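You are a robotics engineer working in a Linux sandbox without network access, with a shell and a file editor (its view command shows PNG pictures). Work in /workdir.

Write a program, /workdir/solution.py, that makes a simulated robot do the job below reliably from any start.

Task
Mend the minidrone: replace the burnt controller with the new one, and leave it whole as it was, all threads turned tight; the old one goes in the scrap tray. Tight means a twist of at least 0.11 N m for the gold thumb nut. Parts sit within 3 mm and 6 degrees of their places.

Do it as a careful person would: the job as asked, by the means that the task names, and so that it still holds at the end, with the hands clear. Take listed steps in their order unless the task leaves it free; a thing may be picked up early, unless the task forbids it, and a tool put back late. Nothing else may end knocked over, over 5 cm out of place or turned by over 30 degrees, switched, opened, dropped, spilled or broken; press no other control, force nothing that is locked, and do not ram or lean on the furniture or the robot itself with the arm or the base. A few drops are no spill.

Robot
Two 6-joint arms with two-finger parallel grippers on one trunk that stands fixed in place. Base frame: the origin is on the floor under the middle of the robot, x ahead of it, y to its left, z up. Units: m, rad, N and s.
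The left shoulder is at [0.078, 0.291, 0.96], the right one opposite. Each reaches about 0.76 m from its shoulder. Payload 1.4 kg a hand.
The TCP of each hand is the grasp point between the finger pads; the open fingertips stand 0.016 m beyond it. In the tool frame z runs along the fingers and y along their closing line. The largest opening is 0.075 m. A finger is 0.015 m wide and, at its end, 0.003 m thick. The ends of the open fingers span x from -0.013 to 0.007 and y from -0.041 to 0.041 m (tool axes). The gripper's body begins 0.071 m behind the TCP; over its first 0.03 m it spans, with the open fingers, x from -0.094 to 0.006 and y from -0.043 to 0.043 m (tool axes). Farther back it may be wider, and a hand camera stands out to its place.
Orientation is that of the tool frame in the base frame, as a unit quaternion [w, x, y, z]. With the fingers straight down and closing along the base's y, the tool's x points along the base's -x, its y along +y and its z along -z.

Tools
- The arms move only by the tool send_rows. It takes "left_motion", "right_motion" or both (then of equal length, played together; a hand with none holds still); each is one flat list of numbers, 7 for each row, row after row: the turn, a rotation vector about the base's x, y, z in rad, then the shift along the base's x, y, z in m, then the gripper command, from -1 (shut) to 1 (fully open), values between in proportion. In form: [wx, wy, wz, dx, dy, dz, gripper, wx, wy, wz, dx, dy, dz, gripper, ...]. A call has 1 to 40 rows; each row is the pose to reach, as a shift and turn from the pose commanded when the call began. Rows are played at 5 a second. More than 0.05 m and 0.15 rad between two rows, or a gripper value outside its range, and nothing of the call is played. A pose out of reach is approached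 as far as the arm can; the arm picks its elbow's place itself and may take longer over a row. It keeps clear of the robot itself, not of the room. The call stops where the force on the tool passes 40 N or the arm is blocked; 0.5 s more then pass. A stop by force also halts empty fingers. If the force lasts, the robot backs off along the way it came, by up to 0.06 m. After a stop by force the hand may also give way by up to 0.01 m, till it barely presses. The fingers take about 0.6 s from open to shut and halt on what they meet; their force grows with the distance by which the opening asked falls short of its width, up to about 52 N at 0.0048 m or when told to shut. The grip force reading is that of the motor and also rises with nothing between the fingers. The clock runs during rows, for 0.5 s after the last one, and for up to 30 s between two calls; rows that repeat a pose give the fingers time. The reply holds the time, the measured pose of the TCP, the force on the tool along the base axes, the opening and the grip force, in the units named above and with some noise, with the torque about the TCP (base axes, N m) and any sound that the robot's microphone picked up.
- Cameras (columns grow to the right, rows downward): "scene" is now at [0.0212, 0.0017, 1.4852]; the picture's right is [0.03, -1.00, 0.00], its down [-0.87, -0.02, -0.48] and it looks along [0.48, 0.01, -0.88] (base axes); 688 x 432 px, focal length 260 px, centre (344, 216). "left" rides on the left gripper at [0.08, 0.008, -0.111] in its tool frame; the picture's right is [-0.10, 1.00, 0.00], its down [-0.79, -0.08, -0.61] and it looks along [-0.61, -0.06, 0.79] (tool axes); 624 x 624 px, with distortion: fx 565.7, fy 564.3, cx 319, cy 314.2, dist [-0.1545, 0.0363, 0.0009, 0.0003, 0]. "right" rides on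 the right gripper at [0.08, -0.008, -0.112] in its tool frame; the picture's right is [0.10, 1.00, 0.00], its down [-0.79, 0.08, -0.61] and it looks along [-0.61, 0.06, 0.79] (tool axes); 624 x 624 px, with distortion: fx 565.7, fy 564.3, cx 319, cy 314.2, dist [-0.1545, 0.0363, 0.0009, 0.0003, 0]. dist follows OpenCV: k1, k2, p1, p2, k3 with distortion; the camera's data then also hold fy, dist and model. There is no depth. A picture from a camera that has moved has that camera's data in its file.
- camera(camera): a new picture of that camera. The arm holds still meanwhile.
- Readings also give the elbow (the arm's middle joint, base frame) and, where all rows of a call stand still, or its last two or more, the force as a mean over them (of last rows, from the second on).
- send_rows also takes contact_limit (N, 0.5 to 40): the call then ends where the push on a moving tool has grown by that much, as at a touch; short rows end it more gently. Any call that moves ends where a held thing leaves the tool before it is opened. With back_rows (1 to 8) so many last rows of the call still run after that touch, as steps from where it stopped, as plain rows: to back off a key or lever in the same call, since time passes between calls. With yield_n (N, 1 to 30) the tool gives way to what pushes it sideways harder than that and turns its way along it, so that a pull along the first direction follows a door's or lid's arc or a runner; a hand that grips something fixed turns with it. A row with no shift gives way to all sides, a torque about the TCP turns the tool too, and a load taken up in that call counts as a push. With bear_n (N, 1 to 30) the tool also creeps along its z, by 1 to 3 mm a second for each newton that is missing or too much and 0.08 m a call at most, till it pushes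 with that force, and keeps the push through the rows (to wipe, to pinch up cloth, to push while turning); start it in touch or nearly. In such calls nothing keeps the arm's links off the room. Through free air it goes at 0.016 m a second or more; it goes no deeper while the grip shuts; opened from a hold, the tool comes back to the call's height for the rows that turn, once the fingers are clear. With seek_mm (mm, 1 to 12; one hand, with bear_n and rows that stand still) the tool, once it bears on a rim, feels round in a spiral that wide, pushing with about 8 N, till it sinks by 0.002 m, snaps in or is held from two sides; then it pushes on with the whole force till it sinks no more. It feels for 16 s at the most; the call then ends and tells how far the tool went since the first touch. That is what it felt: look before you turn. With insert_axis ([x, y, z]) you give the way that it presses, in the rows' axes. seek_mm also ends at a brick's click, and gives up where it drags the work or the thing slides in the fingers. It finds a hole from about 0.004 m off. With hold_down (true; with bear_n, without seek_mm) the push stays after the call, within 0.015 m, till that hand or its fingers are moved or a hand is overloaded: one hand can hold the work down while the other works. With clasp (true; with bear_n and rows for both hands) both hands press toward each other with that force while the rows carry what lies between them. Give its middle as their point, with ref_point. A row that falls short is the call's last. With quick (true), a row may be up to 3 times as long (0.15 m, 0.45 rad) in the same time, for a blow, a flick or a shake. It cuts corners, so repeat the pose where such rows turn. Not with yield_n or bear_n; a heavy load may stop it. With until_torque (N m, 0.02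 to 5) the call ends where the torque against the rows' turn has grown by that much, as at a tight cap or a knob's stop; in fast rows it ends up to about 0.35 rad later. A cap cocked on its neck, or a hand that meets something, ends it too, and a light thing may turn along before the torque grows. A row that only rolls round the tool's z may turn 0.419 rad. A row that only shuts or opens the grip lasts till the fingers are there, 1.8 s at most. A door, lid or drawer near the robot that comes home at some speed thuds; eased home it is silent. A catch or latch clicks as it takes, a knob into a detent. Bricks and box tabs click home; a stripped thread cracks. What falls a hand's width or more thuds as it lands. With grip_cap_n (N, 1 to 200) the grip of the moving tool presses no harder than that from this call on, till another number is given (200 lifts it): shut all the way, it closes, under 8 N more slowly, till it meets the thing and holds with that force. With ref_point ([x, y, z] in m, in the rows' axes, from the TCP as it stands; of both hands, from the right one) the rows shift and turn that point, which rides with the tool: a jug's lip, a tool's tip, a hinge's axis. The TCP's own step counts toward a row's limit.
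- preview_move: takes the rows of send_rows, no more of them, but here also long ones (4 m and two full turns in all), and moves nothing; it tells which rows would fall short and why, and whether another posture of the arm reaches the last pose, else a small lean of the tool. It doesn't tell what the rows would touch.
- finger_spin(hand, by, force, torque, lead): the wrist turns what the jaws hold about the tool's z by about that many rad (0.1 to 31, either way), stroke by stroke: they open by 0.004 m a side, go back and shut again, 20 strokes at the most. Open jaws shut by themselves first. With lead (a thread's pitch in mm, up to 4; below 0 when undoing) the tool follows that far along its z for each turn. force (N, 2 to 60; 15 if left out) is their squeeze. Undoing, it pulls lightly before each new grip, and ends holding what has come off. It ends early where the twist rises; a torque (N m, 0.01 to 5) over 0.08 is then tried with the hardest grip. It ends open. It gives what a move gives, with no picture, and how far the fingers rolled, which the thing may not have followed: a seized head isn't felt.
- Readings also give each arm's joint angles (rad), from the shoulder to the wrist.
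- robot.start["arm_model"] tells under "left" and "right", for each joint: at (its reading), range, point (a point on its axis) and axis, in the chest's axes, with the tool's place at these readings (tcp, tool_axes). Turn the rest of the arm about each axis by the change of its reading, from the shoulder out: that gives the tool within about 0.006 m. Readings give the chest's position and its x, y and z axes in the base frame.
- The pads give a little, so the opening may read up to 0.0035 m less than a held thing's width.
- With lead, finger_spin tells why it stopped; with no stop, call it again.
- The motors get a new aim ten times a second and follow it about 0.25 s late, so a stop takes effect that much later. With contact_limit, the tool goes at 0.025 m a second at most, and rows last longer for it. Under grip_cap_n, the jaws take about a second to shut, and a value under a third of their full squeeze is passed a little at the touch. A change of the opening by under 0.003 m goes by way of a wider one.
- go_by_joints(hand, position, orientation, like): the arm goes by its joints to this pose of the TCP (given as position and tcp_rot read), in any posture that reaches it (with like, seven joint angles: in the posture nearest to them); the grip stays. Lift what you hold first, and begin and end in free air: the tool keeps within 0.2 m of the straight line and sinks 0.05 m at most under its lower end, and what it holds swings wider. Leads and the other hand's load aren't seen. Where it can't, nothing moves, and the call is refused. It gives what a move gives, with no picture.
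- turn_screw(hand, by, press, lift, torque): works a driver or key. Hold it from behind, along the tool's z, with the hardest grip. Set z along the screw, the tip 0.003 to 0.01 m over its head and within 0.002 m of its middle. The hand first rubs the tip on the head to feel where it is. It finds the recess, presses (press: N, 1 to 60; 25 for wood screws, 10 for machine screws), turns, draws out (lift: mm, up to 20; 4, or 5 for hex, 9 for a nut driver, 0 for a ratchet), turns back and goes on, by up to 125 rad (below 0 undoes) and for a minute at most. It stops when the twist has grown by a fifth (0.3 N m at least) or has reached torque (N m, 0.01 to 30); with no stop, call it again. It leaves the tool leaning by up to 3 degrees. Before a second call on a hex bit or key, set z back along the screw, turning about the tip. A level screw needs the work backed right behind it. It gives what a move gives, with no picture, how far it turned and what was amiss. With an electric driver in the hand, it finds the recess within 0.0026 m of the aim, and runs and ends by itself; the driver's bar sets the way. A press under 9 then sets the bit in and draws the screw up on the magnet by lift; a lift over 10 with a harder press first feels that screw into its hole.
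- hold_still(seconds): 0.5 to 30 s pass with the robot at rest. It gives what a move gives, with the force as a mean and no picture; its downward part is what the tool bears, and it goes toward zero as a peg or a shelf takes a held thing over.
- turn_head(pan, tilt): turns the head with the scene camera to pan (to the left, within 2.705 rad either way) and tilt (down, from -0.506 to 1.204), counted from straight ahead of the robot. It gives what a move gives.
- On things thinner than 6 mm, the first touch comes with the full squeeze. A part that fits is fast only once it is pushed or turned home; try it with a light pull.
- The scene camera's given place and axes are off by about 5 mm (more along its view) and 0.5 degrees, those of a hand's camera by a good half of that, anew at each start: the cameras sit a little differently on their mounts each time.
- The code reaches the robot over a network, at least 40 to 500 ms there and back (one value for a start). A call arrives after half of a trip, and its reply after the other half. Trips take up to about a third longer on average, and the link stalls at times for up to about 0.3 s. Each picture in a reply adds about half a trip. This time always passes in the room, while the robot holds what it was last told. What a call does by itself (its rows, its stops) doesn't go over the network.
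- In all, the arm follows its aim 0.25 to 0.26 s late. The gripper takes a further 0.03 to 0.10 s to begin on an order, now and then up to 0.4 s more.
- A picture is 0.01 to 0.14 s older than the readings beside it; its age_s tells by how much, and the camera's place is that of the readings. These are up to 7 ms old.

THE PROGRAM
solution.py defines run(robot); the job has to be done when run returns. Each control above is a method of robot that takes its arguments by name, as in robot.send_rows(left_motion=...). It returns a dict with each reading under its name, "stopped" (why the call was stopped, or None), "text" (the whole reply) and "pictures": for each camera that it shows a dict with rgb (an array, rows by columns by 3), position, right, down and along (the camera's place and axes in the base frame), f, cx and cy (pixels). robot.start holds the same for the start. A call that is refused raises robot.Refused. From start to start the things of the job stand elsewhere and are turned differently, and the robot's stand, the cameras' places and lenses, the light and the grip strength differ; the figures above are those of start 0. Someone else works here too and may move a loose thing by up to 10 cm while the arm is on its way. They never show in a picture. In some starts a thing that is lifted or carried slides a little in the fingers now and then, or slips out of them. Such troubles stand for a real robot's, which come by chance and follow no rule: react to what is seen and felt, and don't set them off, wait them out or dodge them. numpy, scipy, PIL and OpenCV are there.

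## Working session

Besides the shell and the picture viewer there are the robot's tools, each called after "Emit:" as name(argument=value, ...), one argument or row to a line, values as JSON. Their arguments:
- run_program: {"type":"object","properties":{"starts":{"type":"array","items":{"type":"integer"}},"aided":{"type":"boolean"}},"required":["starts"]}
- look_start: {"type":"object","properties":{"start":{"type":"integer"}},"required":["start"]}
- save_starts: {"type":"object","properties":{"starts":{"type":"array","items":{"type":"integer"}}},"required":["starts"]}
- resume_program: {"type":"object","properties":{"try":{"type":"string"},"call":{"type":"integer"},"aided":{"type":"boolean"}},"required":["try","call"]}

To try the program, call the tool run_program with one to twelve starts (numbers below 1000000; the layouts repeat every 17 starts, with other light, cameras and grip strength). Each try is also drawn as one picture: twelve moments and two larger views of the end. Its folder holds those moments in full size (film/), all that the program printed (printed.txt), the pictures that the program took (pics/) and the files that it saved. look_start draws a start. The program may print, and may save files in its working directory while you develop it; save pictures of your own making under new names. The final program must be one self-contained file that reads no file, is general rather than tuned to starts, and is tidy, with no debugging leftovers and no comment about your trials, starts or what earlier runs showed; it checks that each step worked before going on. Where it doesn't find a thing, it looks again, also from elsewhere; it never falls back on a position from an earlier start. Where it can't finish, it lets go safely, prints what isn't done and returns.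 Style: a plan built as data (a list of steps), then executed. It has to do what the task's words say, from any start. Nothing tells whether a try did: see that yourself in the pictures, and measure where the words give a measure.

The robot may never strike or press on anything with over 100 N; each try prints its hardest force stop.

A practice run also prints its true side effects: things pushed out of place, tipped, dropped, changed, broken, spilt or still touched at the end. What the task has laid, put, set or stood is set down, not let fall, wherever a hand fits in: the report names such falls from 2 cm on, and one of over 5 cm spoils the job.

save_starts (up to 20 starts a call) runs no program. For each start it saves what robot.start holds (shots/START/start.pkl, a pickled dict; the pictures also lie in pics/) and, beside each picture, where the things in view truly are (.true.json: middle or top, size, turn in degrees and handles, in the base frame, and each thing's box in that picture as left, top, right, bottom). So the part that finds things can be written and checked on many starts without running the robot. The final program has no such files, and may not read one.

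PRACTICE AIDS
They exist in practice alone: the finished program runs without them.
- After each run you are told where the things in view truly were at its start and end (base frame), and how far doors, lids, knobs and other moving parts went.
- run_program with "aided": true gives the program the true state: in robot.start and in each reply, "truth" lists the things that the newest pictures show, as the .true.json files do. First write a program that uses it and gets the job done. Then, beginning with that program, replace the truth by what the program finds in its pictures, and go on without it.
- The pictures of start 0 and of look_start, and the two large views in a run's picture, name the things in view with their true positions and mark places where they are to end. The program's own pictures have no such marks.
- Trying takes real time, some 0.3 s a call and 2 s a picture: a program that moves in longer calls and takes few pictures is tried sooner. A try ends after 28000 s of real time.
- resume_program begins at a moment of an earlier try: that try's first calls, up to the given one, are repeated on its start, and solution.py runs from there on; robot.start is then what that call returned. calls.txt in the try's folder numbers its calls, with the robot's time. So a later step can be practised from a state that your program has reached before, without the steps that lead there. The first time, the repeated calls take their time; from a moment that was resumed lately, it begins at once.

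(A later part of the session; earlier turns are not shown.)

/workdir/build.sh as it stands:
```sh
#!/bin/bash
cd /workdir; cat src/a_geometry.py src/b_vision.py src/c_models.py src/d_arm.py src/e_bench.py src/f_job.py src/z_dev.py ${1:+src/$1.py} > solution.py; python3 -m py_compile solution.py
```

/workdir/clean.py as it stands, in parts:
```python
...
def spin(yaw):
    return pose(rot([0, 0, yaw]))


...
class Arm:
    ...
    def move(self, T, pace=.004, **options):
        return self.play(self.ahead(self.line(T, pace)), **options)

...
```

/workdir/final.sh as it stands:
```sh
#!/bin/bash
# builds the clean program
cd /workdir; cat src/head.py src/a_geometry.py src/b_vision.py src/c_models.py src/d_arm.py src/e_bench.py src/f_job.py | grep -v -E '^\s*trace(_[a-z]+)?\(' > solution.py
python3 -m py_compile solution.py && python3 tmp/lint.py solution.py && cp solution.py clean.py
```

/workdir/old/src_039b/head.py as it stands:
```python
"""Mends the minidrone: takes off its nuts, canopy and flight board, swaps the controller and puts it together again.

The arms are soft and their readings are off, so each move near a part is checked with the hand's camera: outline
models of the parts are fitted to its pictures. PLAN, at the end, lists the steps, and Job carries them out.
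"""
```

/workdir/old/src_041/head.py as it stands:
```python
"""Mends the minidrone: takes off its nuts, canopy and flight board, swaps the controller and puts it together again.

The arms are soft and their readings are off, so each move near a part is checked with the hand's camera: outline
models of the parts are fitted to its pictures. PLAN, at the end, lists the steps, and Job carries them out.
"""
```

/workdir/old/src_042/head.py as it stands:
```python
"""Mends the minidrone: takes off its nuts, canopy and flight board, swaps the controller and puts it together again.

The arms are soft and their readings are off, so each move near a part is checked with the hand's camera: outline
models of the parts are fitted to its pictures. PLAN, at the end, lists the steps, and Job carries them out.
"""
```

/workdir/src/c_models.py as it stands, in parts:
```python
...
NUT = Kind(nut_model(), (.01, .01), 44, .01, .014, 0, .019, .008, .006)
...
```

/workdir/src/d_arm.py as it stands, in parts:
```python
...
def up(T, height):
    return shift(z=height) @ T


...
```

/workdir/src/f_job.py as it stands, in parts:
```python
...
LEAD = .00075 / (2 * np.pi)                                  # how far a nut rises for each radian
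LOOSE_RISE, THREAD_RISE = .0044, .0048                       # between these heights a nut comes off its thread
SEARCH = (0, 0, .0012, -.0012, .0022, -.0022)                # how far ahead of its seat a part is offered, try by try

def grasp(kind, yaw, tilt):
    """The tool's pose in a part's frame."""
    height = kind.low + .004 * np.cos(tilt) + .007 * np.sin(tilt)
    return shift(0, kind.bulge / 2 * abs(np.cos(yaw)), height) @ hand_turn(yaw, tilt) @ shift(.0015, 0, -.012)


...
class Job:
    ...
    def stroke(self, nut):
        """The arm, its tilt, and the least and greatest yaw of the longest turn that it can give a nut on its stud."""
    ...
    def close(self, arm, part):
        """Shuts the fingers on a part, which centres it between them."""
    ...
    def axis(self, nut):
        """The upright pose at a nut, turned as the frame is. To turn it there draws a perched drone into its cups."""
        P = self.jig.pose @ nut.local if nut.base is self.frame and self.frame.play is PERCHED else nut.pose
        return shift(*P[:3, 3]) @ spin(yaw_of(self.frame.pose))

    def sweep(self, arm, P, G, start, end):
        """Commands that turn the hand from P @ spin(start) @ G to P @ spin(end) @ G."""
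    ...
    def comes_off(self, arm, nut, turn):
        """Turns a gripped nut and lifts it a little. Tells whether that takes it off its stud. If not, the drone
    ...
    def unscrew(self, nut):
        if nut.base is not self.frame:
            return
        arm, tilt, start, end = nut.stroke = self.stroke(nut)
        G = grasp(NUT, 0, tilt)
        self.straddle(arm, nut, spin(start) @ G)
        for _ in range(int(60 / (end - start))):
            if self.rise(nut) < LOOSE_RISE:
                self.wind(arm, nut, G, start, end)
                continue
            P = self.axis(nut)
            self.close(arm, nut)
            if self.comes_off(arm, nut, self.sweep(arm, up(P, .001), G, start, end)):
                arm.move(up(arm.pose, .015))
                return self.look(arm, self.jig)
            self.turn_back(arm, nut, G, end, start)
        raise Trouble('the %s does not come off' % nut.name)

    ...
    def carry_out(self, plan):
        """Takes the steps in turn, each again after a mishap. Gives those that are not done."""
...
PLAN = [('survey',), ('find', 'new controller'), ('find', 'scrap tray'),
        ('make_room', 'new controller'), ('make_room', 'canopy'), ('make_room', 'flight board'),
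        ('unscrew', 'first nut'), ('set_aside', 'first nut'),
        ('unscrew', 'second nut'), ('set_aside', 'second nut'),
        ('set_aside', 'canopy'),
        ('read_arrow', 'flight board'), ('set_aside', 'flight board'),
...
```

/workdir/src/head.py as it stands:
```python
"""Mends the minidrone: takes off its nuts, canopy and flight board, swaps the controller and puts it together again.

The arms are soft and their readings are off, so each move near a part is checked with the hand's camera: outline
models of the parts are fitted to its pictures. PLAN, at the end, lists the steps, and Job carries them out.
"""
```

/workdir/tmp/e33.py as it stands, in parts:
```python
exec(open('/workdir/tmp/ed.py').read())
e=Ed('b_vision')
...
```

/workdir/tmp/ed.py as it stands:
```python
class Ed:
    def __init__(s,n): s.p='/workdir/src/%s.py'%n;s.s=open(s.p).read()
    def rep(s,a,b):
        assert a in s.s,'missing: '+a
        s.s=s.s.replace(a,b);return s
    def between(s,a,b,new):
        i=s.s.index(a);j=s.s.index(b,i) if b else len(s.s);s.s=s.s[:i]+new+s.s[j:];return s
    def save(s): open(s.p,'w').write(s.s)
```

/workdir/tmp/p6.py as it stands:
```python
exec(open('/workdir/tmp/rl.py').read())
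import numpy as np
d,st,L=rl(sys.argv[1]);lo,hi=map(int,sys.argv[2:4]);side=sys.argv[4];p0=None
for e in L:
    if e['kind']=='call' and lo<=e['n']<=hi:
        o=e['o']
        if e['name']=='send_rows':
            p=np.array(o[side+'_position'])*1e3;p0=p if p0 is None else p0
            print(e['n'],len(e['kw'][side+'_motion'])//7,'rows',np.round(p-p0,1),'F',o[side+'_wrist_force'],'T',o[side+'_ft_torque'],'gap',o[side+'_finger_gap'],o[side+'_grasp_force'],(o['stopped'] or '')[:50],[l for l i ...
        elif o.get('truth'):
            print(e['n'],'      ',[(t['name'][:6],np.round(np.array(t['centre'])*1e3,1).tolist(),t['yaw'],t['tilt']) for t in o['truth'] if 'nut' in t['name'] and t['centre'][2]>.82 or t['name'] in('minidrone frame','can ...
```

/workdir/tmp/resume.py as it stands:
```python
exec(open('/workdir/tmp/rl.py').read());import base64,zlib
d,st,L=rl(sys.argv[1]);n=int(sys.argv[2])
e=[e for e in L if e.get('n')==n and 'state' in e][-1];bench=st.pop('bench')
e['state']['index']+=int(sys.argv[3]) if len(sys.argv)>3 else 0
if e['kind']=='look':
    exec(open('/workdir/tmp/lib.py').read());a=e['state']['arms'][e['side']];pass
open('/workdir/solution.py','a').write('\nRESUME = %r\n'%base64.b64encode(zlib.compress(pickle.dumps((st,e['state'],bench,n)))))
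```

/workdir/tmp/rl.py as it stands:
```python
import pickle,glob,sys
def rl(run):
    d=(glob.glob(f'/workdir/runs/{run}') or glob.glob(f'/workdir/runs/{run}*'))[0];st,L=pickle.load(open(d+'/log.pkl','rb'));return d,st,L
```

```bash
cd /workdir && cat > tmp/e1.py <<'EOF'
exec(open('/workdir/tmp/ed.py').read())
E=Ed('f_job')
E.rep("""            P = self.axis(nut)
            self.close(arm, nut)
            if self.comes_off(arm, nut, self.sweep(arm, up(P, .001), G, start, end)):
""","""            P = self.axis(nut)
            arm.move(P @ spin(start + EASING) @ G, .03)
            self.close(arm, nut)
            inward = self.sweep(arm, P, G, start + EASING, start)
            if self.comes_off(arm, nut, inward + inward[-1:] * 2 + self.sweep(arm, up(P, .001), G, start, end)):
""")
E.rep("""LOOSE_RISE, THREAD_RISE = .0044, .0048                       # between these heights a nut comes off its thread
""","""LOOSE_RISE, THREAD_RISE = .0043, .0048                       # between these heights a nut comes off its thread
EASING = .5                                                  # so much of a turn inward frees a nut that snags there
""")
E.save()
EOF
python3 tmp/e1.py; cat > src/x12.py <<'EOF'
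def experiment(job, first):
    global MOST_TROUBLES
    MOST_TROUBLES = 2
    job.carry_out(PLAN[first:10]); print(TEXT[-1])
EOF
./build.sh x12; python3 tmp/resume.py 043_start113 150
```

```text
(no output)
```

Emit:
resume_program(
  try="043_start113",
  call=150,
  aided=true,
)

```text
start 113: the program ran to its end; ended at 392 s after 31 calls; force stops 0; side effects: none; picture: runs/044_start113/film.png
truly, at the start (base frame, m): new controller middle [0.364, -0.166, 0.784], turned -28.0 degrees; purple flight board middle [0.434, 0.01, 0.82], turned -90.0 degrees; canopy plate middle [0.434, 0.01, 0.842], turned -90.0 degrees; gold thumb nut middle [0.434, 0.052, 0.844], turned -90.0 degrees; gold thumb nut middle [0.434, -0.032, 0.844], turned -90.0 degrees; burnt controller middle [0.434, 0.014, 0.811], turned -90.0 degrees; scrap tray top [0.421, 0.182, 0.784], turned 90.0 degrees; minidrone frame middle [0.434, 0.01, 0.815], turned -90.0 degrees; scrap tray middle [0.421, 0.182, 0.794], turned -90.0 degrees
truly, at the end (base frame, m): new controller middle [0.364, -0.166, 0.784], turned -28.0 degrees; purple flight board middle [0.433, 0.011, 0.82], turned -89.0 degrees; canopy plate middle [0.433, 0.01, 0.842], turned -90.0 degrees; gold thumb nut middle [0.322, 0.034, 0.789], turned 20.0 degrees; gold thumb nut middle [0.466, -0.104, 0.789], turned 65.0 degrees; burnt controller middle [0.433, 0.015, 0.811], turned -89.0 degrees; minidrone frame middle [0.434, 0.011, 0.815], turned -90.0 degrees; scrap tray middle [0.421, 0.182, 0.794], turned -90.0 degrees; orange left-turning propeller middle [0.626, -0.15, 0.783], turned -171.0 degrees; capacitor middle [0.621, -0.401, 0.79], turned -170.0 degrees; orange right-turning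 propeller middle [0.611, -0.292, 0.783], turned -134.0 degrees; spare battery connector middle [0.663, -0.403, 0.784], turned 131.0 degrees; battery lead middle [0.676, -0.461, 0.79]
391.9 n=181    look second nut sec:68/70 jump [ 0.   0.  -1.5]
```

```bash
cd /workdir && cut -c1-200 runs/044_start113/trace.txt | head -24; python3 tmp/p6.py 044_start113 157 168 left | cut -c1-200; ./final.sh; cp solution.py old/clean_045.py; rm -rf old/src_045; cp -r src old/src_045
```

```text
  0.0 n=150 ===== unscrew second nut
  0.0 n=150 stroke left [ 0.26 -2.38  1.22]
350.7 n=152    look jig jig:94/111 fra:116/198 bur:18/24 fli:42/49 can:94/115 sec:66/70 jump [-0.3 -0.5 -0.2]
354.3 n=154    look jig jig:79/100 fra:105/168 bur:19/24 fli:42/52 can:98/111 sec:59/70 jump [ 0.6  3.  -0.1]
354.3 n=154 servo [-2.6  1.9  1.9  0.2 15.5  3.6]
357.9 n=156    look jig jig:78/100 fra:106/170 bur:18/24 fli:42/52 can:102/116 sec:62/70 jump [ 0.4 -0.4 -0.1]
357.9 n=156 servo [-1.6 -0.5  1.9 -4.2  4.5 -2.2]
361.7 n=159 lowered 0.3
361.7 n=160    look jig jig:71/95 fra:110/171 bur:19/24 fli:43/55 can:97/110 sec:57/70 jump [-0.3  0.   0.3]
361.7 n=160 straddle [-1.  -1.   0.5 -5.3  2.6 -1.6]
365.2 n=162 gap 0.018
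370.6 n=165    look jig jig:55/71 fra:90/116 bur:10/16 fli:31/35 can:76/97 sec:42/42 jump [-0.3 -0.8  0.1]
372.0 n=167    look jig jig:58/74 fra:89/116 bur:10/16 fli:27/33 can:83/103 sec:41/42 jump [-1.1 -1.6 -0.4]
372.0 n=167 pulled 13.3 lift 3.4 gain 2.9
372.0 n=167    truth [('gold t', [1.0, 38.0, 76.0], 90.0, 0), ('gold t', [32.0, -114.0, 9.0], 65.0, 0), ('minidr', [0.0, 1.0, 35.0], -90.0, 0)]
374.3 n=169    look jig jig:62/76 fra:89/118 bur:9/15 fli:25/32 can:82/111 sec:36/42 jump [-1.2 -2.9 -0.9]
374.3 n=169 ===== set_aside second nut
374.3 n=169 set down second nut [-112.   24.] -1.57 room 16.0
379.6 n=171    look jig jig:90/118 fra:38/62 bur:15/23 fli:25/41 can:11/13 sec:37/42 jump [0.1 0.2 0.4]
383.2 n=173 press 14.3 13.5
384.4 n=174 press 9.3 8.3
385.6 n=175 press 4.3 3.5
386.7 n=176 press -0.7 0.3
387.9 n=177 press -5.7 -0.0
157 5 rows [0. 0. 0.] F [0.3, 0.1, 1.8] T [0.0, 0.09, 0.04] gap 0.0336 0.0  []
158 3 rows [-0.1 -0.3 -5.1] F [-0.6, 0.5, 2.2] T [0.07, 0.11, 0.01] gap 0.0336 0.1  []
159 1 rows [-0.6 -0.8 -4.9] F [-2.3, 1.1, -0.4] T [0.0, 0.01, 0.01] gap 0.0336 0.1  []
160        [('canopy', [433.0, 10.0, 842.0], -90.0, 0), ('gold t', [433.0, 52.0, 849.0], -91.0, 0), ('minidr', [433.0, 10.0, 815.0], -90.0, 0)]
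161 7 rows [-3.3  1.3 -9.6] F [7.0, -4.0, -0.5] T [0.0, 0.11, -0.06] gap 0.0336 0.0  []
162 3 rows [ -0.6   0.  -10.2] F [-2.5, 1.5, 1.0] T [0.0, -0.07, -0.02] gap 0.0181 28.5  []
163 20 rows [ -2.9 -10.1  -6.3] F [-6.4, 5.6, -2.2] T [0.01, -0.05, -0.08] gap 0.0181 27.9  []
164 1 rows [ -1.8 -10.   -6. ] F [-3.7, 2.4, -0.7] T [-0.02, -0.01, 0.0] gap 0.0181 28.2  []
165        [('canopy', [433.0, 10.0, 842.0], -90.0, 0), ('gold t', [433.0, 50.0, 853.0], 90.0, 1), ('minidr', [434.0, 11.0, 815.0], -90.0, 0)]
166 3 rows [ 1.4 -9.4 -2.6] F [-2.0, 2.0, -2.1] T [-0.07, -0.08, -0.03] gap 0.0181 28.3  []
167        [('canopy', [433.0, 10.0, 842.0], -90.0, 0), ('gold t', [435.0, 48.0, 856.0], 90.0, 0), ('minidr', [434.0, 11.0, 815.0], -90.0, 0)]
168 7 rows [ 1.9 -8.8  7.3] F [-1.3, -0.4, -2.9] T [-0.07, -0.06, -0.03] gap 0.0181 27.6  []
1714 lines; longest 120 ; over 120: []
```

```bash
cd /workdir && cat > tmp/e1.py <<'EOF'
exec(open('/workdir/tmp/ed.py').read())
E=Ed('f_job')
E.rep("""            arm.move(P @ spin(start + EASING) @ G, .03)
            self.close(arm, nut)
            inward = self.sweep(arm, P, G, start + EASING, start)
            if self.comes_off(arm, nut, inward + inward[-1:] * 2 + self.sweep(arm, up(P, .001), G, start, end)):
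""","""            self.close(arm, nut)
            inward = self.sweep(arm, P, G, start, least)
            if self.comes_off(arm, nut, inward + inward[-1:] * 2 + self.sweep(arm, up(P, .001), G, least, end)):
""")
E.rep("""        arm, tilt, start, end = nut.stroke = self.stroke(nut)
        G = grasp(NUT, 0, tilt)
""","""        arm, tilt, least, end = nut.stroke = self.stroke(nut)
        G, start = grasp(NUT, 0, tilt), least + EASING
""")
E.rep("EASING = .5 ","EASING = .4 ")
E.save()
EOF
python3 tmp/e1.py; grep -h "stroke" runs/04[01]*/trace.txt runs/039*/trace.txt | grep -o "\[.*\]" | tr -d '[]' | awk '{printf "%.1f ", $3-$2}' | tr ' ' '\n' | sort -n | uniq -c | tr '\n' ' '; ./build.sh x12; python3 tmp/resume.py 043_start113 150
```

```text
      1 2.2       1 2.3       8 2.4       1 2.5       1 2.6       1 2.7       2 3.0       1 3.1       3 3.2       1 3.3       6 3.4       3 3.5      44 3.6 
```

Emit:
resume_program(
  try="043_start113",
  call=150,
  aided=true,
)

```text
start 113: the program ran to its end; ended at 396 s after 33 calls; force stops 0; side effects: none; picture: runs/045_start113/film.png
truly, at the start (base frame, m): new controller middle [0.364, -0.166, 0.784], turned -28.0 degrees; purple flight board middle [0.434, 0.01, 0.82], turned -90.0 degrees; canopy plate middle [0.434, 0.01, 0.842], turned -90.0 degrees; gold thumb nut middle [0.434, 0.052, 0.844], turned -90.0 degrees; gold thumb nut middle [0.434, -0.032, 0.844], turned -90.0 degrees; burnt controller middle [0.434, 0.014, 0.811], turned -90.0 degrees; scrap tray top [0.421, 0.182, 0.784], turned 90.0 degrees; minidrone frame middle [0.434, 0.01, 0.815], turned -90.0 degrees; scrap tray middle [0.421, 0.182, 0.794], turned -90.0 degrees
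truly, at the end (base frame, m): new controller middle [0.364, -0.166, 0.784], turned -28.0 degrees; purple flight board middle [0.434, 0.009, 0.82], turned -89.0 degrees; canopy plate middle [0.434, 0.009, 0.842], turned -90.0 degrees; gold thumb nut middle [0.323, 0.033, 0.789], turned 21.0 degrees; gold thumb nut middle [0.466, -0.104, 0.789], turned 65.0 degrees; burnt controller middle [0.434, 0.014, 0.811], turned -89.0 degrees; scrap tray top [0.421, 0.182, 0.784], turned 90.0 degrees; minidrone frame middle [0.434, 0.01, 0.815], turned -90.0 degrees; scrap tray middle [0.421, 0.182, 0.794], turned -90.0 degrees; orange left-turning propeller middle [0.626, -0.15, 0.783], turned -171.0 degrees; capacitor middle [0.621, -0.401, 0.79], turned -170.0 degrees; orange right-turning propeller middle [0.611, -0.292, 0.783], turned -134.0 degrees; spare battery connector middle [0.663, -0.403, 0.784], turned 131.0 degrees; battery lead middle [0.676, -0.461, 0.79]
395.8 n=183    look second nut sec:69/70 jump [-0.   0.   0.6]
```

```bash
cd /workdir && ./final.sh; cp solution.py old/clean_046.py; rm -rf old/src_045 old/clean_045.py; cp -r src old/src_046; grep -c "trace\|RESUME" solution.py
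```

```text
1713 lines; longest 120 ; over 120: []
0
```

Emit:
run_program(
  starts=[124,125,126,127,128,129,130,131,132,133,134,135],
)

```text
start 124: the program ran to its end; ended at 1157 s after 597 calls; force stops 0; side effects: none; picture: runs/046_start124/film.png
truly, at the start (base frame, m): new controller middle [0.426, -0.171, 0.784], turned 45.0 degrees; purple flight board middle [0.434, 0.01, 0.82], turned -90.0 degrees; canopy plate middle [0.434, 0.01, 0.842], turned -90.0 degrees; gold thumb nut middle [0.434, 0.052, 0.844], turned -90.0 degrees; gold thumb nut middle [0.434, -0.032, 0.844], turned -90.0 degrees; burnt controller middle [0.434, 0.014, 0.811], turned -90.0 degrees; scrap tray top [0.421, 0.182, 0.784], turned 90.0 degrees; scrap tray middle [0.421, 0.182, 0.794], turned -90.0 degrees; minidrone frame middle [0.434, 0.01, 0.815], turned -90.0 degrees
truly, at the end (base frame, m): new controller middle [0.434, 0.014, 0.811], turned -91.0 degrees; purple flight board middle [0.434, 0.01, 0.82], turned -91.0 degrees; canopy plate middle [0.434, 0.01, 0.842], turned -91.0 degrees; gold thumb nut middle [0.434, 0.052, 0.844], turned -73.0 degrees; gold thumb nut middle [0.434, -0.032, 0.844], turned 68.0 degrees; burnt controller middle [0.415, 0.184, 0.788], turned 1.0 degrees; scrap tray top [0.421, 0.182, 0.784], turned 90.0 degrees; scrap tray middle [0.421, 0.182, 0.794], turned -90.0 degrees; capacitor middle [0.621, -0.401, 0.79], turned -170.0 degrees; orange right-turning propeller middle [0.611, -0.292, 0.783], turned -134.0 degrees; spare battery connector middle [0.663, -0.403, 0.784], turned 131.0 degrees; battery lead middle [0.676, -0.461, 0.79]; battery lead middle [0.683, -0.461, 0.79]; purple battery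 plug middle [0.689, -0.401, 0.784], turned 96.0 degrees; purple flight battery middle [0.67, -0.545, 0.795], turned -92.0 degrees
truly, parts that move: arm switch turns from -16 (shut) to 16 (open) degrees: -16 at the start, -16 to -16 on the way, -16 at the end; beeper switch turns from -16 (shut) to 16 (open) degrees: -16 at the start, -16 to -16 on the way, -16 at the end; transmitter model wheel turns from 0 (shut) to 360 (open) degrees: -0 at the start, -0 to -0 on the way, -0 at the end
The minidrone is mended.

start 125: the program ran to its end; ended at 1272 s after 573 calls; force stops 0; side effects: none; picture: runs/046_start125/film.png
truly, at the start (base frame, m): new controller middle [0.542, -0.291, 0.784], turned -11.0 degrees; purple flight board middle [0.484, -0.09, 0.82], turned -90.0 degrees; canopy plate middle [0.484, -0.09, 0.842], turned -90.0 degrees; gold thumb nut middle [0.484, -0.048, 0.844], turned -90.0 degrees; gold thumb nut middle [0.484, -0.132, 0.844], turned -90.0 degrees; burnt controller middle [0.484, -0.086, 0.811], turned -90.0 degrees; scrap tray top [0.471, 0.082, 0.784], turned 90.0 degrees; minidrone frame middle [0.484, -0.09, 0.815], turned -90.0 degrees; scrap tray middle [0.471, 0.082, 0.794], turned -90.0 degrees
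truly, at the end (base frame, m): new controller middle [0.484, -0.086, 0.811], turned -91.0 degrees; purple flight board middle [0.484, -0.09, 0.82], turned -91.0 degrees; canopy plate middle [0.484, -0.09, 0.842], turned -90.0 degrees; gold thumb nut middle [0.484, -0.048, 0.844], turned -120.0 degrees; gold thumb nut middle [0.484, -0.132, 0.844], turned -69.0 degrees; burnt controller middle [0.477, 0.086, 0.788], turned -180.0 degrees; scrap tray top [0.472, 0.082, 0.784], turned 90.0 degrees; minidrone frame middle [0.484, -0.09, 0.815], turned -90.0 degrees; scrap tray middle [0.472, 0.082, 0.794], turned -90.0 degrees; orange right-turning propeller middle [0.661, -0.392, 0.783], turned -134.0 degrees
truly, parts that move: beeper switch turns from -16 (shut) to 16 (open) degrees: -16 at the start, -16 to -16 on the way, -16 at the end; transmitter model wheel turns from 0 (shut) to 360 (open) degrees: -0 at the start, -0 to -0 on the way, -0 at the end
Trouble: the canopy is not where it was.
The minidrone is mended.

start 126: the program ran to its end; ended at 1115 s after 537 calls; force stops 0; side effects: none; picture: runs/046_start126/film.png
truly, at the start (base frame, m): new controller middle [0.391, -0.143, 0.784], turned 51.0 degrees; purple flight board middle [0.384, 0.01, 0.82], turned -90.0 degrees; canopy plate middle [0.384, 0.01, 0.842], turned -90.0 degrees; gold thumb nut middle [0.384, 0.052, 0.844], turned -90.0 degrees; gold thumb nut middle [0.384, -0.032, 0.844], turned -90.0 degrees; burnt controller middle [0.384, 0.014, 0.811], turned -90.0 degrees; scrap tray top [0.371, 0.182, 0.784], turned 90.0 degrees; scrap tray middle [0.371, 0.182, 0.794], turned -90.0 degrees; minidrone frame middle [0.384, 0.01, 0.815], turned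 -90.0 degrees; orange left-turning propeller middle [0.576, -0.15, 0.783], turned -171.0 degrees; orange right-turning propeller middle [0.561, -0.292, 0.783], turned -134.0 degrees
truly, at the end (base frame, m): new controller middle [0.384, 0.014, 0.811], turned -91.0 degrees; purple flight board middle [0.384, 0.01, 0.82], turned -91.0 degrees; canopy plate middle [0.384, 0.01, 0.842], turned -91.0 degrees; gold thumb nut middle [0.384, 0.052, 0.844], turned -22.0 degrees; gold thumb nut middle [0.384, -0.032, 0.844], turned 51.0 degrees; burnt controller middle [0.368, 0.184, 0.788], turned 0.0 degrees; scrap tray top [0.371, 0.182, 0.784], turned 90.0 degrees; scrap tray middle [0.371, 0.182, 0.794], turned -90.0 degrees; capacitor middle [0.571, -0.401, 0.79], turned -170.0 degrees; orange right-turning propeller middle [0.561, -0.292, 0.783], turned -134.0 degrees; spare battery connector middle [0.613, -0.403, 0.784], turned 131.0 degrees; battery lead middle [0.626, -0.461, 0.79]; battery lead middle [0.633, -0.461, 0.79]; purple battery plug middle [0.639, -0.401, 0.784], turned 96.0 degrees; purple flight battery middle [0.62, -0.545, 0.795], turned -92.0 degrees; purple standoff middle [0.655, -0.404, 0.783], turned 90.0 degrees
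truly, parts that move: transmitter model wheel turns from 0 (shut) to 360 (open) degrees: -0 at the start, -0 to -0 on the way, -0 at the end; beeper switch turns from -16 (shut) to 16 (open) degrees: -16 at the start, -16 to -16 on the way, -16 at the end
The minidrone is mended.

start 127: the program ran to its end; ended at 1047 s after 511 calls; force stops 0; side effects: none; picture: runs/046_start127/film.png
truly, at the start (base frame, m): new controller middle [0.363, -0.08, 0.784], turned 68.0 degrees; purple flight board middle [0.434, 0.11, 0.82], turned -90.0 degrees; canopy plate middle [0.434, 0.11, 0.842], turned -90.0 degrees; gold thumb nut middle [0.434, 0.152, 0.844], turned -90.0 degrees; gold thumb nut middle [0.434, 0.068, 0.844], turned -90.0 degrees; burnt controller middle [0.434, 0.114, 0.811], turned -90.0 degrees; scrap tray top [0.421, 0.282, 0.784], turned 90.0 degrees; minidrone frame middle [0.434, 0.11, 0.815], turned -90.0 degrees; scrap tray middle [0.421, 0.282, 0.794], turned -90.0 degrees; orange left-turning propeller middle [0.626, -0.05, 0.783], turned -171.0 degrees; orange right-turning propeller middle [0.611, -0.192, 0.783], turned -134.0 degrees
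truly, at the end (base frame, m): new controller middle [0.434, 0.114, 0.811], turned -91.0 degrees; purple flight board middle [0.434, 0.11, 0.82], turned -91.0 degrees; canopy plate middle [0.434, 0.11, 0.842], turned -91.0 degrees; gold thumb nut middle [0.434, 0.152, 0.844], turned 162.0 degrees; gold thumb nut middle [0.434, 0.068, 0.844], turned 157.0 degrees; burnt controller middle [0.417, 0.293, 0.788], turned 0.0 degrees; scrap tray top [0.421, 0.282, 0.784], turned 90.0 degrees; scrap tray middle [0.421, 0.282, 0.794], turned -90.0 degrees; minidrone frame middle [0.434, 0.11, 0.815], turned -90.0 degrees; capacitor middle [0.621, -0.301, 0.79], turned -170.0 degrees; purple flight battery middle [0.67, -0.445, 0.795], turned -92.0 degrees; battery lead middle [0.676, -0.361, 0.79]; spare battery connector middle [0.663, -0.303, 0.784], turned 131.0 degrees; battery lead middle [0.684, -0.361, 0.79]; orange right-turning propeller middle [0.611, -0.192, 0.783], turned -134.0 degrees
truly, parts that move: transmitter model wheel turns from 0 (shut) to 360 (open) degrees: -0 at the start, -0 to -0 on the way, -0 at the end
The minidrone is mended.

start 128: the program ran to its end; ended at 1117 s after 534 calls; force stops 0; side effects: none; picture: runs/046_start128/film.png
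truly, at the start (base frame, m): new controller middle [0.518, -0.189, 0.784], turned -94.0 degrees; purple flight board middle [0.434, -0.04, 0.82], turned -90.0 degrees; canopy plate middle [0.434, -0.04, 0.842], turned -90.0 degrees; gold thumb nut middle [0.434, 0.002, 0.844], turned -90.0 degrees; gold thumb nut middle [0.434, -0.082, 0.844], turned -90.0 degrees; burnt controller middle [0.434, -0.036, 0.811], turned -90.0 degrees; scrap tray top [0.421, 0.132, 0.784], turned 90.0 degrees; minidrone frame middle [0.434, -0.04, 0.815], turned -90.0 degrees; scrap tray middle [0.421, 0.132, 0.794], turned -90.0 degrees; orange left-turning propeller middle [0.626, -0.2, 0.783], turned -171.0 degrees; orange right-turning propeller middle [0.611, -0.342, 0.783], turned -134.0 degrees
truly, at the end (base frame, m): new controller middle [0.434, -0.036, 0.811], turned -90.0 degrees; purple flight board middle [0.435, -0.04, 0.82], turned -90.0 degrees; canopy plate middle [0.434, -0.04, 0.842], turned -90.0 degrees; gold thumb nut middle [0.434, 0.002, 0.844], turned -167.0 degrees; gold thumb nut middle [0.434, -0.082, 0.844], turned -65.0 degrees; burnt controller middle [0.423, 0.132, 0.788], turned 0.0 degrees; scrap tray top [0.421, 0.132, 0.784], turned 90.0 degrees; scrap tray middle [0.421, 0.132, 0.794], turned -90.0 degrees; capacitor middle [0.621, -0.451, 0.79], turned -170.0 degrees; orange right-turning propeller middle [0.611, -0.342, 0.783], turned -134.0 degrees; minidrone frame middle [0.434, -0.04, 0.815], turned -90.0 degrees; spare battery connector middle [0.663, -0.453, 0.784], turned 131.0 degrees
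truly, parts that move: transmitter model wheel turns from 0 (shut) to 360 (open) degrees: -0 at the start, -0 to -0 on the way, -0 at the end; beeper switch turns from -16 (shut) to 16 (open) degrees: -16 at the start, -16 to -16 on the way, -16 at the end; roll stick turns from 0 (shut) to 22 (open) degrees: -0 at the start, -0 to -0 on the way, -0 at the end
The minidrone is mended.

start 129: the program ran to its end; ended at 1169 s after 557 calls; force stops 0; side effects: none; picture: runs/046_start129/film.png
truly, at the start (base frame, m): new controller middle [0.451, -0.248, 0.784], turned 17.0 degrees; purple flight board middle [0.434, -0.04, 0.82], turned -90.0 degrees; canopy plate middle [0.434, -0.04, 0.842], turned -90.0 degrees; gold thumb nut middle [0.434, 0.002, 0.844], turned -90.0 degrees; gold thumb nut middle [0.434, -0.082, 0.844], turned -90.0 degrees; burnt controller middle [0.434, -0.036, 0.811], turned -90.0 degrees; scrap tray top [0.421, 0.132, 0.784], turned 90.0 degrees; minidrone frame middle [0.434, -0.04, 0.815], turned -90.0 degrees; scrap tray middle [0.421, 0.132, 0.794], turned -90.0 degrees; orange left-turning propeller middle [0.626, -0.2, 0.783], turned -171.0 degrees
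truly, at the end (base frame, m): new controller middle [0.434, -0.036, 0.811], turned -90.0 degrees; purple flight board middle [0.434, -0.04, 0.82], turned -90.0 degrees; canopy plate middle [0.434, -0.04, 0.842], turned -90.0 degrees; gold thumb nut middle [0.434, 0.002, 0.844], turned -98.0 degrees; gold thumb nut middle [0.434, -0.082, 0.844], turned 23.0 degrees; burnt controller middle [0.418, 0.135, 0.788], turned 0.0 degrees; scrap tray top [0.421, 0.136, 0.784], turned 90.0 degrees; scrap tray middle [0.421, 0.136, 0.794], turned -90.0 degrees; orange right-turning propeller middle [0.611, -0.342, 0.783], turned -134.0 degrees; minidrone frame middle [0.434, -0.04, 0.815], turned -90.0 degrees; orange left-turning propeller middle [0.626, -0.2, 0.783], turned -171.0 degrees
truly, parts that move: beeper switch turns from -16 (shut) to 16 (open) degrees: -16 at the start, -16 to -16 on the way, -16 at the end; arm switch turns from -16 (shut) to 16 (open) degrees: -16 at the start, -16 to -16 on the way, -16 at the end; transmitter model wheel turns from 0 (shut) to 360 (open) degrees: -0 at the start, -0 to -0 on the way, -0 at the end
The minidrone is mended.

start 130: the program ran to its end; ended at 975 s after 506 calls; force stops 0; side effects: none; picture: runs/046_start130/film.png
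truly, at the start (base frame, m): new controller middle [0.364, -0.166, 0.784], turned -28.0 degrees; purple flight board middle [0.434, 0.01, 0.82], turned -90.0 degrees; canopy plate middle [0.434, 0.01, 0.842], turned -90.0 degrees; gold thumb nut middle [0.434, 0.052, 0.844], turned -90.0 degrees; gold thumb nut middle [0.434, -0.032, 0.844], turned -90.0 degrees; burnt controller middle [0.434, 0.014, 0.811], turned -90.0 degrees; scrap tray top [0.421, 0.182, 0.784], turned 90.0 degrees; scrap tray middle [0.421, 0.182, 0.794], turned -90.0 degrees; minidrone frame middle [0.434, 0.01, 0.815], turned -90.0 degrees
truly, at the end (base frame, m): new controller middle [0.434, 0.015, 0.811], turned -90.0 degrees; purple flight board middle [0.433, 0.01, 0.82], turned -91.0 degrees; canopy plate middle [0.434, 0.01, 0.842], turned -90.0 degrees; gold thumb nut middle [0.434, 0.052, 0.844], turned 166.0 degrees; gold thumb nut middle [0.434, -0.032, 0.844], turned 168.0 degrees; burnt controller middle [0.417, 0.183, 0.788], turned 0.0 degrees; scrap tray top [0.421, 0.182, 0.784], turned 90.0 degrees; scrap tray middle [0.421, 0.182, 0.794], turned -90.0 degrees; capacitor middle [0.621, -0.401, 0.79], turned -170.0 degrees; orange right-turning propeller middle [0.611, -0.292, 0.783], turned -134.0 degrees; spare battery connector middle [0.663, -0.403, 0.784], turned 131.0 degrees; battery lead middle [0.676, -0.461, 0.79]; battery lead middle [0.684, -0.461, 0.79]
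truly, parts that move: transmitter model wheel turns from 0 (shut) to 360 (open) degrees: -0 at the start, -0 to -0 on the way, -0 at the end; beeper switch turns from -16 (shut) to 16 (open) degrees: -16 at the start, -16 to -16 on the way, -16 at the end
The minidrone is mended.

start 131: the program ran to its end; ended at 1200 s after 531 calls; force stops 0; side effects: none; picture: runs/046_start131/film.png
truly, at the start (base frame, m): new controller middle [0.404, -0.184, 0.784], turned -82.0 degrees; purple flight board middle [0.384, 0.06, 0.82], turned -90.0 degrees; canopy plate middle [0.384, 0.06, 0.842], turned -90.0 degrees; gold thumb nut middle [0.384, 0.102, 0.844], turned -90.0 degrees; gold thumb nut middle [0.384, 0.018, 0.844], turned -90.0 degrees; burnt controller middle [0.384, 0.064, 0.811], turned -90.0 degrees; scrap tray top [0.371, 0.232, 0.784], turned 90.0 degrees; minidrone frame middle [0.384, 0.06, 0.815], turned -90.0 degrees; scrap tray middle [0.371, 0.232, 0.794], turned -90.0 degrees; orange left-turning propeller middle [0.576, -0.1, 0.783], turned -171.0 degrees; orange right-turning propeller middle [0.561, -0.242, 0.783], turned -134.0 degrees
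truly, at the end (base frame, m): new controller middle [0.385, 0.065, 0.811], turned -90.0 degrees; purple flight board middle [0.385, 0.061, 0.82], turned -90.0 degrees; canopy plate middle [0.384, 0.061, 0.842], turned -90.0 degrees; gold thumb nut middle [0.384, 0.102, 0.844], turned 60.0 degrees; gold thumb nut middle [0.384, 0.018, 0.844], turned 58.0 degrees; burnt controller middle [0.365, 0.234, 0.788], turned 1.0 degrees; scrap tray top [0.371, 0.232, 0.784], turned 90.0 degrees; scrap tray middle [0.371, 0.232, 0.794], turned -90.0 degrees; capacitor middle [0.571, -0.351, 0.79], turned -170.0 degrees; minidrone frame middle [0.384, 0.06, 0.815], turned -90.0 degrees; spare battery connector middle [0.613, -0.353, 0.784], turned 131.0 degrees; orange right-turning propeller middle [0.561, -0.242, 0.783], turned -134.0 degrees; battery lead middle [0.626, -0.411, 0.79]; purple flight battery middle [0.62, -0.495, 0.795], turned -92.0 degrees; battery lead middle [0.634, -0.411, 0.79]; purple battery plug middle [0.639, -0.351, 0.784], turned 96.0 degrees
truly, parts that move: beeper switch turns from -16 (shut) to 16 (open) degrees: -16 at the start, -16 to -16 on the way, -16 at the end
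Trouble: the arm stopped: stopped in row 16 (left hand): the held thing left the tool; the commanded pose is now the measured one.
Trouble: the second nut is not where it was.
The minidrone is mended.

start 132: the program ran to its end; ended at 1061 s after 554 calls; force stops 0; side effects: none; picture: runs/046_start132/film.png
truly, at the start (base frame, m): new controller middle [0.306, -0.237, 0.784], turned 4.0 degrees; purple flight board middle [0.384, -0.09, 0.82], turned -90.0 degrees; canopy plate middle [0.384, -0.09, 0.842], turned -90.0 degrees; gold thumb nut middle [0.384, -0.048, 0.844], turned -90.0 degrees; gold thumb nut middle [0.384, -0.132, 0.844], turned -90.0 degrees; burnt controller middle [0.384, -0.086, 0.811], turned -90.0 degrees; scrap tray top [0.371, 0.082, 0.784], turned 90.0 degrees; minidrone frame middle [0.384, -0.09, 0.815], turned -90.0 degrees; scrap tray middle [0.371, 0.082, 0.794], turned -90.0 degrees; orange left-turning propeller middle [0.576, -0.25, 0.783], turned -171.0 degrees; orange right-turning propeller middle [0.561, -0.392, 0.783], turned -134.0 degrees
truly, at the end (base frame, m): new controller middle [0.384, -0.086, 0.811], turned -91.0 degrees; purple flight board middle [0.384, -0.09, 0.82], turned -91.0 degrees; canopy plate middle [0.384, -0.09, 0.842], turned -91.0 degrees; gold thumb nut middle [0.384, -0.048, 0.844], turned 100.0 degrees; gold thumb nut middle [0.384, -0.132, 0.844], turned 172.0 degrees; burnt controller middle [0.373, 0.084, 0.788], turned -180.0 degrees; scrap tray top [0.371, 0.082, 0.784], turned 90.0 degrees; orange right-turning propeller middle [0.561, -0.392, 0.783], turned -134.0 degrees; capacitor middle [0.571, -0.501, 0.79], turned -170.0 degrees; minidrone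 frame middle [0.384, -0.09, 0.815], turned -91.0 degrees; scrap tray middle [0.371, 0.082, 0.794], turned -90.0 degrees; orange left-turning propeller middle [0.576, -0.25, 0.783], turned -171.0 degrees; spare battery connector middle [0.613, -0.503, 0.784], turned 131.0 degrees; purple battery plug middle [0.639, -0.501, 0.784], turned 96.0 degrees; battery lead middle [0.626, -0.561, 0.79]; battery lead middle [0.634, -0.561, 0.79]
truly, parts that move: transmitter model wheel turns from 0 (shut) to 360 (open) degrees: -0 at the start, -0 to -0 on the way, -0 at the end; beeper switch turns from -16 (shut) to 16 (open) degrees: -16 at the start, -16 to -16 on the way, -16 at the end
The minidrone is mended.

start 133: the program ran to its end; ended at 1232 s after 641 calls; force stops 0; side effects: none; picture: runs/046_start133/film.png
truly, at the start (base frame, m): new controller middle [0.505, -0.108, 0.784], turned 49.0 degrees; purple flight board middle [0.484, 0.06, 0.82], turned -90.0 degrees; canopy plate middle [0.484, 0.06, 0.842], turned -90.0 degrees; gold thumb nut middle [0.484, 0.102, 0.844], turned -90.0 degrees; gold thumb nut middle [0.484, 0.018, 0.844], turned -90.0 degrees; burnt controller middle [0.484, 0.064, 0.811], turned -90.0 degrees; scrap tray top [0.471, 0.232, 0.784], turned 90.0 degrees; scrap tray middle [0.471, 0.232, 0.794], turned -90.0 degrees; minidrone frame middle [0.484, 0.06, 0.815], turned -90.0 degrees
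truly, at the end (base frame, m): new controller middle [0.484, 0.065, 0.811], turned -90.0 degrees; purple flight board middle [0.485, 0.06, 0.82], turned -90.0 degrees; canopy plate middle [0.484, 0.061, 0.842], turned -90.0 degrees; gold thumb nut middle [0.484, 0.102, 0.844], turned -150.0 degrees; gold thumb nut middle [0.484, 0.018, 0.844], turned -111.0 degrees; burnt controller middle [0.475, 0.235, 0.788], turned -1.0 degrees; scrap tray top [0.471, 0.232, 0.784], turned 90.0 degrees; scrap tray middle [0.471, 0.232, 0.794], turned -90.0 degrees; minidrone frame middle [0.484, 0.06, 0.815], turned -90.0 degrees; capacitor middle [0.671, -0.351, 0.79], turned -170.0 degrees
truly, parts that move: beeper switch turns from -16 (shut) to 16 (open) degrees: -16 at the start, -16 to -16 on the way, -16 at the end; transmitter model wheel turns from 0 (shut) to 360 (open) degrees: -0 at the start, -0 to -0 on the way, -0 at the end; arm switch turns from -16 (shut) to 16 (open) degrees: -16 at the start, -16 to -16 on the way, -16 at the end
The minidrone is mended.

start 134: the program ran to its end; ended at 1109 s after 533 calls; force stops 0; side effects: none; picture: runs/046_start134/film.png
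truly, at the start (base frame, m): new controller middle [0.486, -0.058, 0.784], turned -153.0 degrees; purple flight board middle [0.434, 0.11, 0.82], turned -90.0 degrees; canopy plate middle [0.434, 0.11, 0.842], turned -90.0 degrees; gold thumb nut middle [0.434, 0.152, 0.844], turned -90.0 degrees; gold thumb nut middle [0.434, 0.068, 0.844], turned -90.0 degrees; burnt controller middle [0.434, 0.114, 0.811], turned -90.0 degrees; scrap tray top [0.421, 0.282, 0.784], turned 90.0 degrees; scrap tray middle [0.421, 0.282, 0.794], turned -90.0 degrees; minidrone frame middle [0.434, 0.11, 0.815], turned -90.0 degrees; orange left-turning propeller middle [0.626, -0.05, 0.783], turned -171.0 degrees; orange right-turning propeller middle [0.611, -0.192, 0.783], turned -134.0 degrees
truly, at the end (base frame, m): new controller middle [0.434, 0.115, 0.811], turned -91.0 degrees; purple flight board middle [0.434, 0.111, 0.82], turned -91.0 degrees; canopy plate middle [0.434, 0.11, 0.842], turned -90.0 degrees; gold thumb nut middle [0.434, 0.152, 0.844], turned -98.0 degrees; gold thumb nut middle [0.434, 0.068, 0.844], turned 163.0 degrees; burnt controller middle [0.418, 0.284, 0.788], turned 0.0 degrees; scrap tray top [0.421, 0.282, 0.784], turned 90.0 degrees; scrap tray middle [0.421, 0.282, 0.794], turned -90.0 degrees; minidrone frame middle [0.434, 0.11, 0.815], turned -90.0 degrees; capacitor middle [0.621, -0.301, 0.79], turned -170.0 degrees; purple flight battery middle [0.67, -0.445, 0.795], turned -92.0 degrees; battery lead middle [0.676, -0.361, 0.79]; spare battery connector middle [0.663, -0.303, 0.784], turned 131.0 degrees; battery lead middle [0.683, -0.361, 0.79]
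truly, parts that move: transmitter model wheel turns from 0 (shut) to 360 (open) degrees: -0 at the start, -0 to -0 on the way, -0 at the end; roll stick turns from 0 (shut) to 22 (open) degrees: -0 at the start, -0 to -0 on the way, -0 at the end
The minidrone is mended.

start 135: the program ran to its end; ended at 1334 s after 623 calls; force stops 0; side effects: none; picture: runs/046_start135/film.png
truly, at the start (base frame, m): new controller middle [0.407, -0.141, 0.784], turned -49.0 degrees; purple flight board middle [0.484, 0.06, 0.82], turned -90.0 degrees; canopy plate middle [0.484, 0.06, 0.842], turned -90.0 degrees; gold thumb nut middle [0.484, 0.102, 0.844], turned -90.0 degrees; gold thumb nut middle [0.484, 0.018, 0.844], turned -90.0 degrees; burnt controller middle [0.484, 0.064, 0.811], turned -90.0 degrees; scrap tray top [0.471, 0.232, 0.784], turned 90.0 degrees; scrap tray middle [0.471, 0.232, 0.794], turned -90.0 degrees; minidrone frame middle [0.484, 0.06, 0.815], turned -90.0 degrees
truly, at the end (base frame, m): new controller middle [0.484, 0.064, 0.811], turned -91.0 degrees; purple flight board middle [0.484, 0.06, 0.82], turned -91.0 degrees; canopy plate middle [0.484, 0.06, 0.842], turned -90.0 degrees; gold thumb nut middle [0.484, 0.102, 0.844], turned -71.0 degrees; gold thumb nut middle [0.484, 0.018, 0.844], turned -121.0 degrees; burnt controller middle [0.472, 0.233, 0.788], turned 0.0 degrees; scrap tray top [0.471, 0.232, 0.784], turned 90.0 degrees; scrap tray middle [0.471, 0.232, 0.794], turned -90.0 degrees; minidrone frame middle [0.484, 0.06, 0.815], turned -91.0 degrees; capacitor middle [0.671, -0.351, 0.79], turned -170.0 degrees
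truly, parts that move: beeper switch turns from -16 (shut) to 16 (open) degrees: -16 at the start, -16 to -16 on the way, -16 at the end; transmitter model wheel turns from 0 (shut) to 360 (open) degrees: -0 at the start, -0 to -0 on the way, -0 at the end
The minidrone is mended.
```

```bash
cd /workdir && cmp solution.py old/clean_046.py && echo SAME && wc -l solution.py && ls runs | tail -15 && ls runs/046_start131 | head -20
```

```text
SAME
1712 solution.py
043_start113
044_start113
045_start113
046_start124
046_start125
046_start126
046_start127
046_start128
046_start129
046_start130
046_start131
046_start132
046_start133
046_start134
046_start135
calls.txt
film
film.png
pics
printed.txt
solution.py
```

View /workdir/runs/046_start131/film.png

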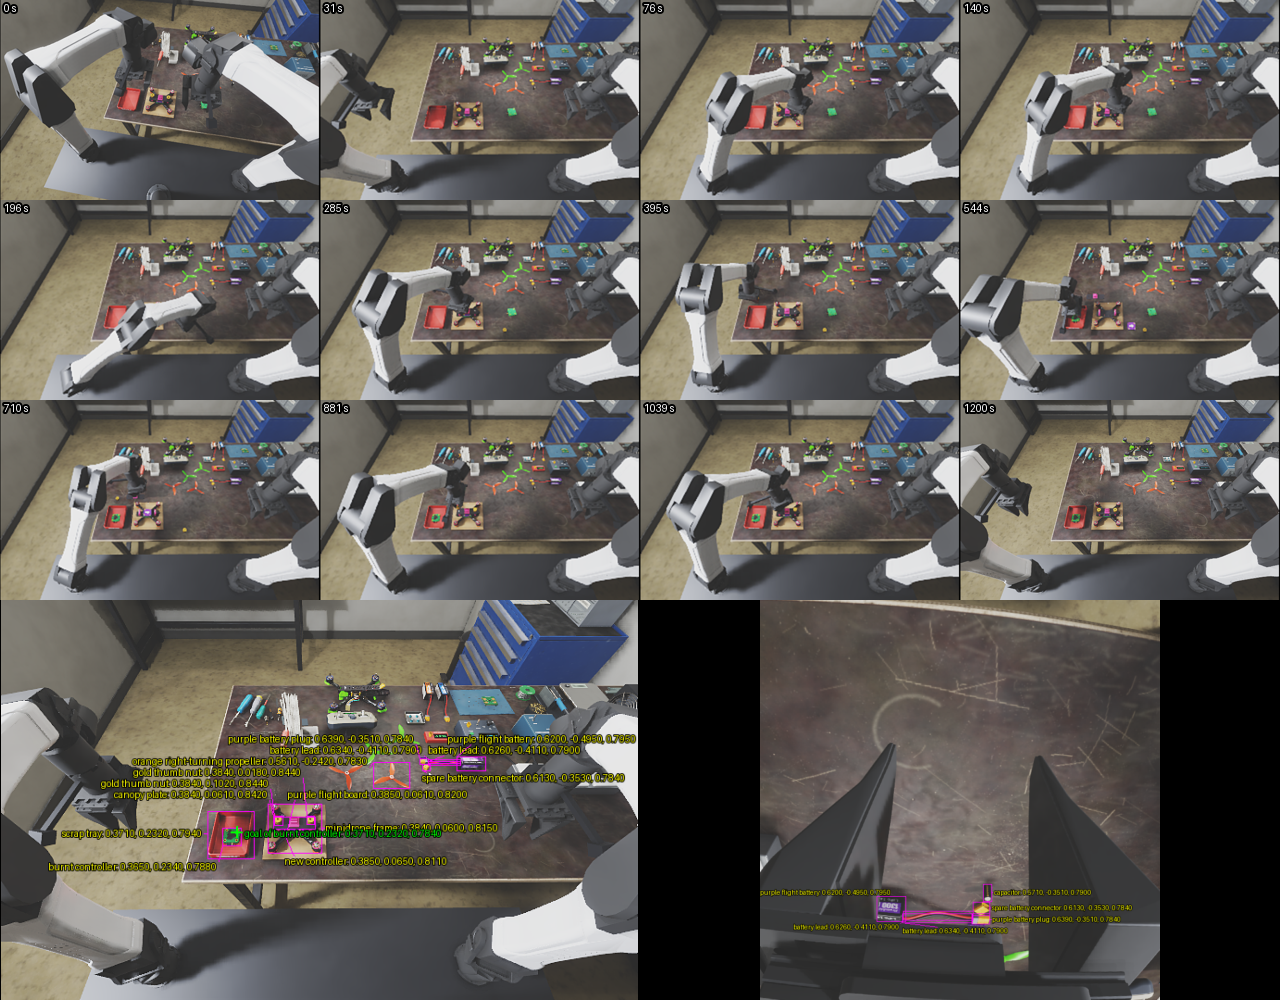

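```bash
cd /workdir && for s in 124 125 126 127 128 129 130 131 132 133 134 135; do echo "== $s"; cmp -s runs/046_start$s/solution.py solution.py && echo "same file"; cat runs/046_start$s/printed.txt | head -20; done; echo; grep -n -i -E "held thing|left the tool" runs/046_start*/calls.txt | cut -c1-260
```

```text
== 124
same file
The minidrone is mended.
== 125
same file
Trouble: the canopy is not where it was.
The minidrone is mended.
== 126
same file
The minidrone is mended.
== 127
same file
The minidrone is mended.
== 128
same file
The minidrone is mended.
== 129
same file
The minidrone is mended.
== 130
same file
The minidrone is mended.
== 131
same file
Trouble: the arm stopped: stopped in row 16 (left hand): the held thing left the tool; the commanded pose is now the measured one.
Trouble: the second nut is not where it was.
The minidrone is mended.
== 132
same file
The minidrone is mended.
== 133
same file
The minidrone is mended.
== 134
same file
The minidrone is mended.
== 135
same file
The minidrone is mended.
```

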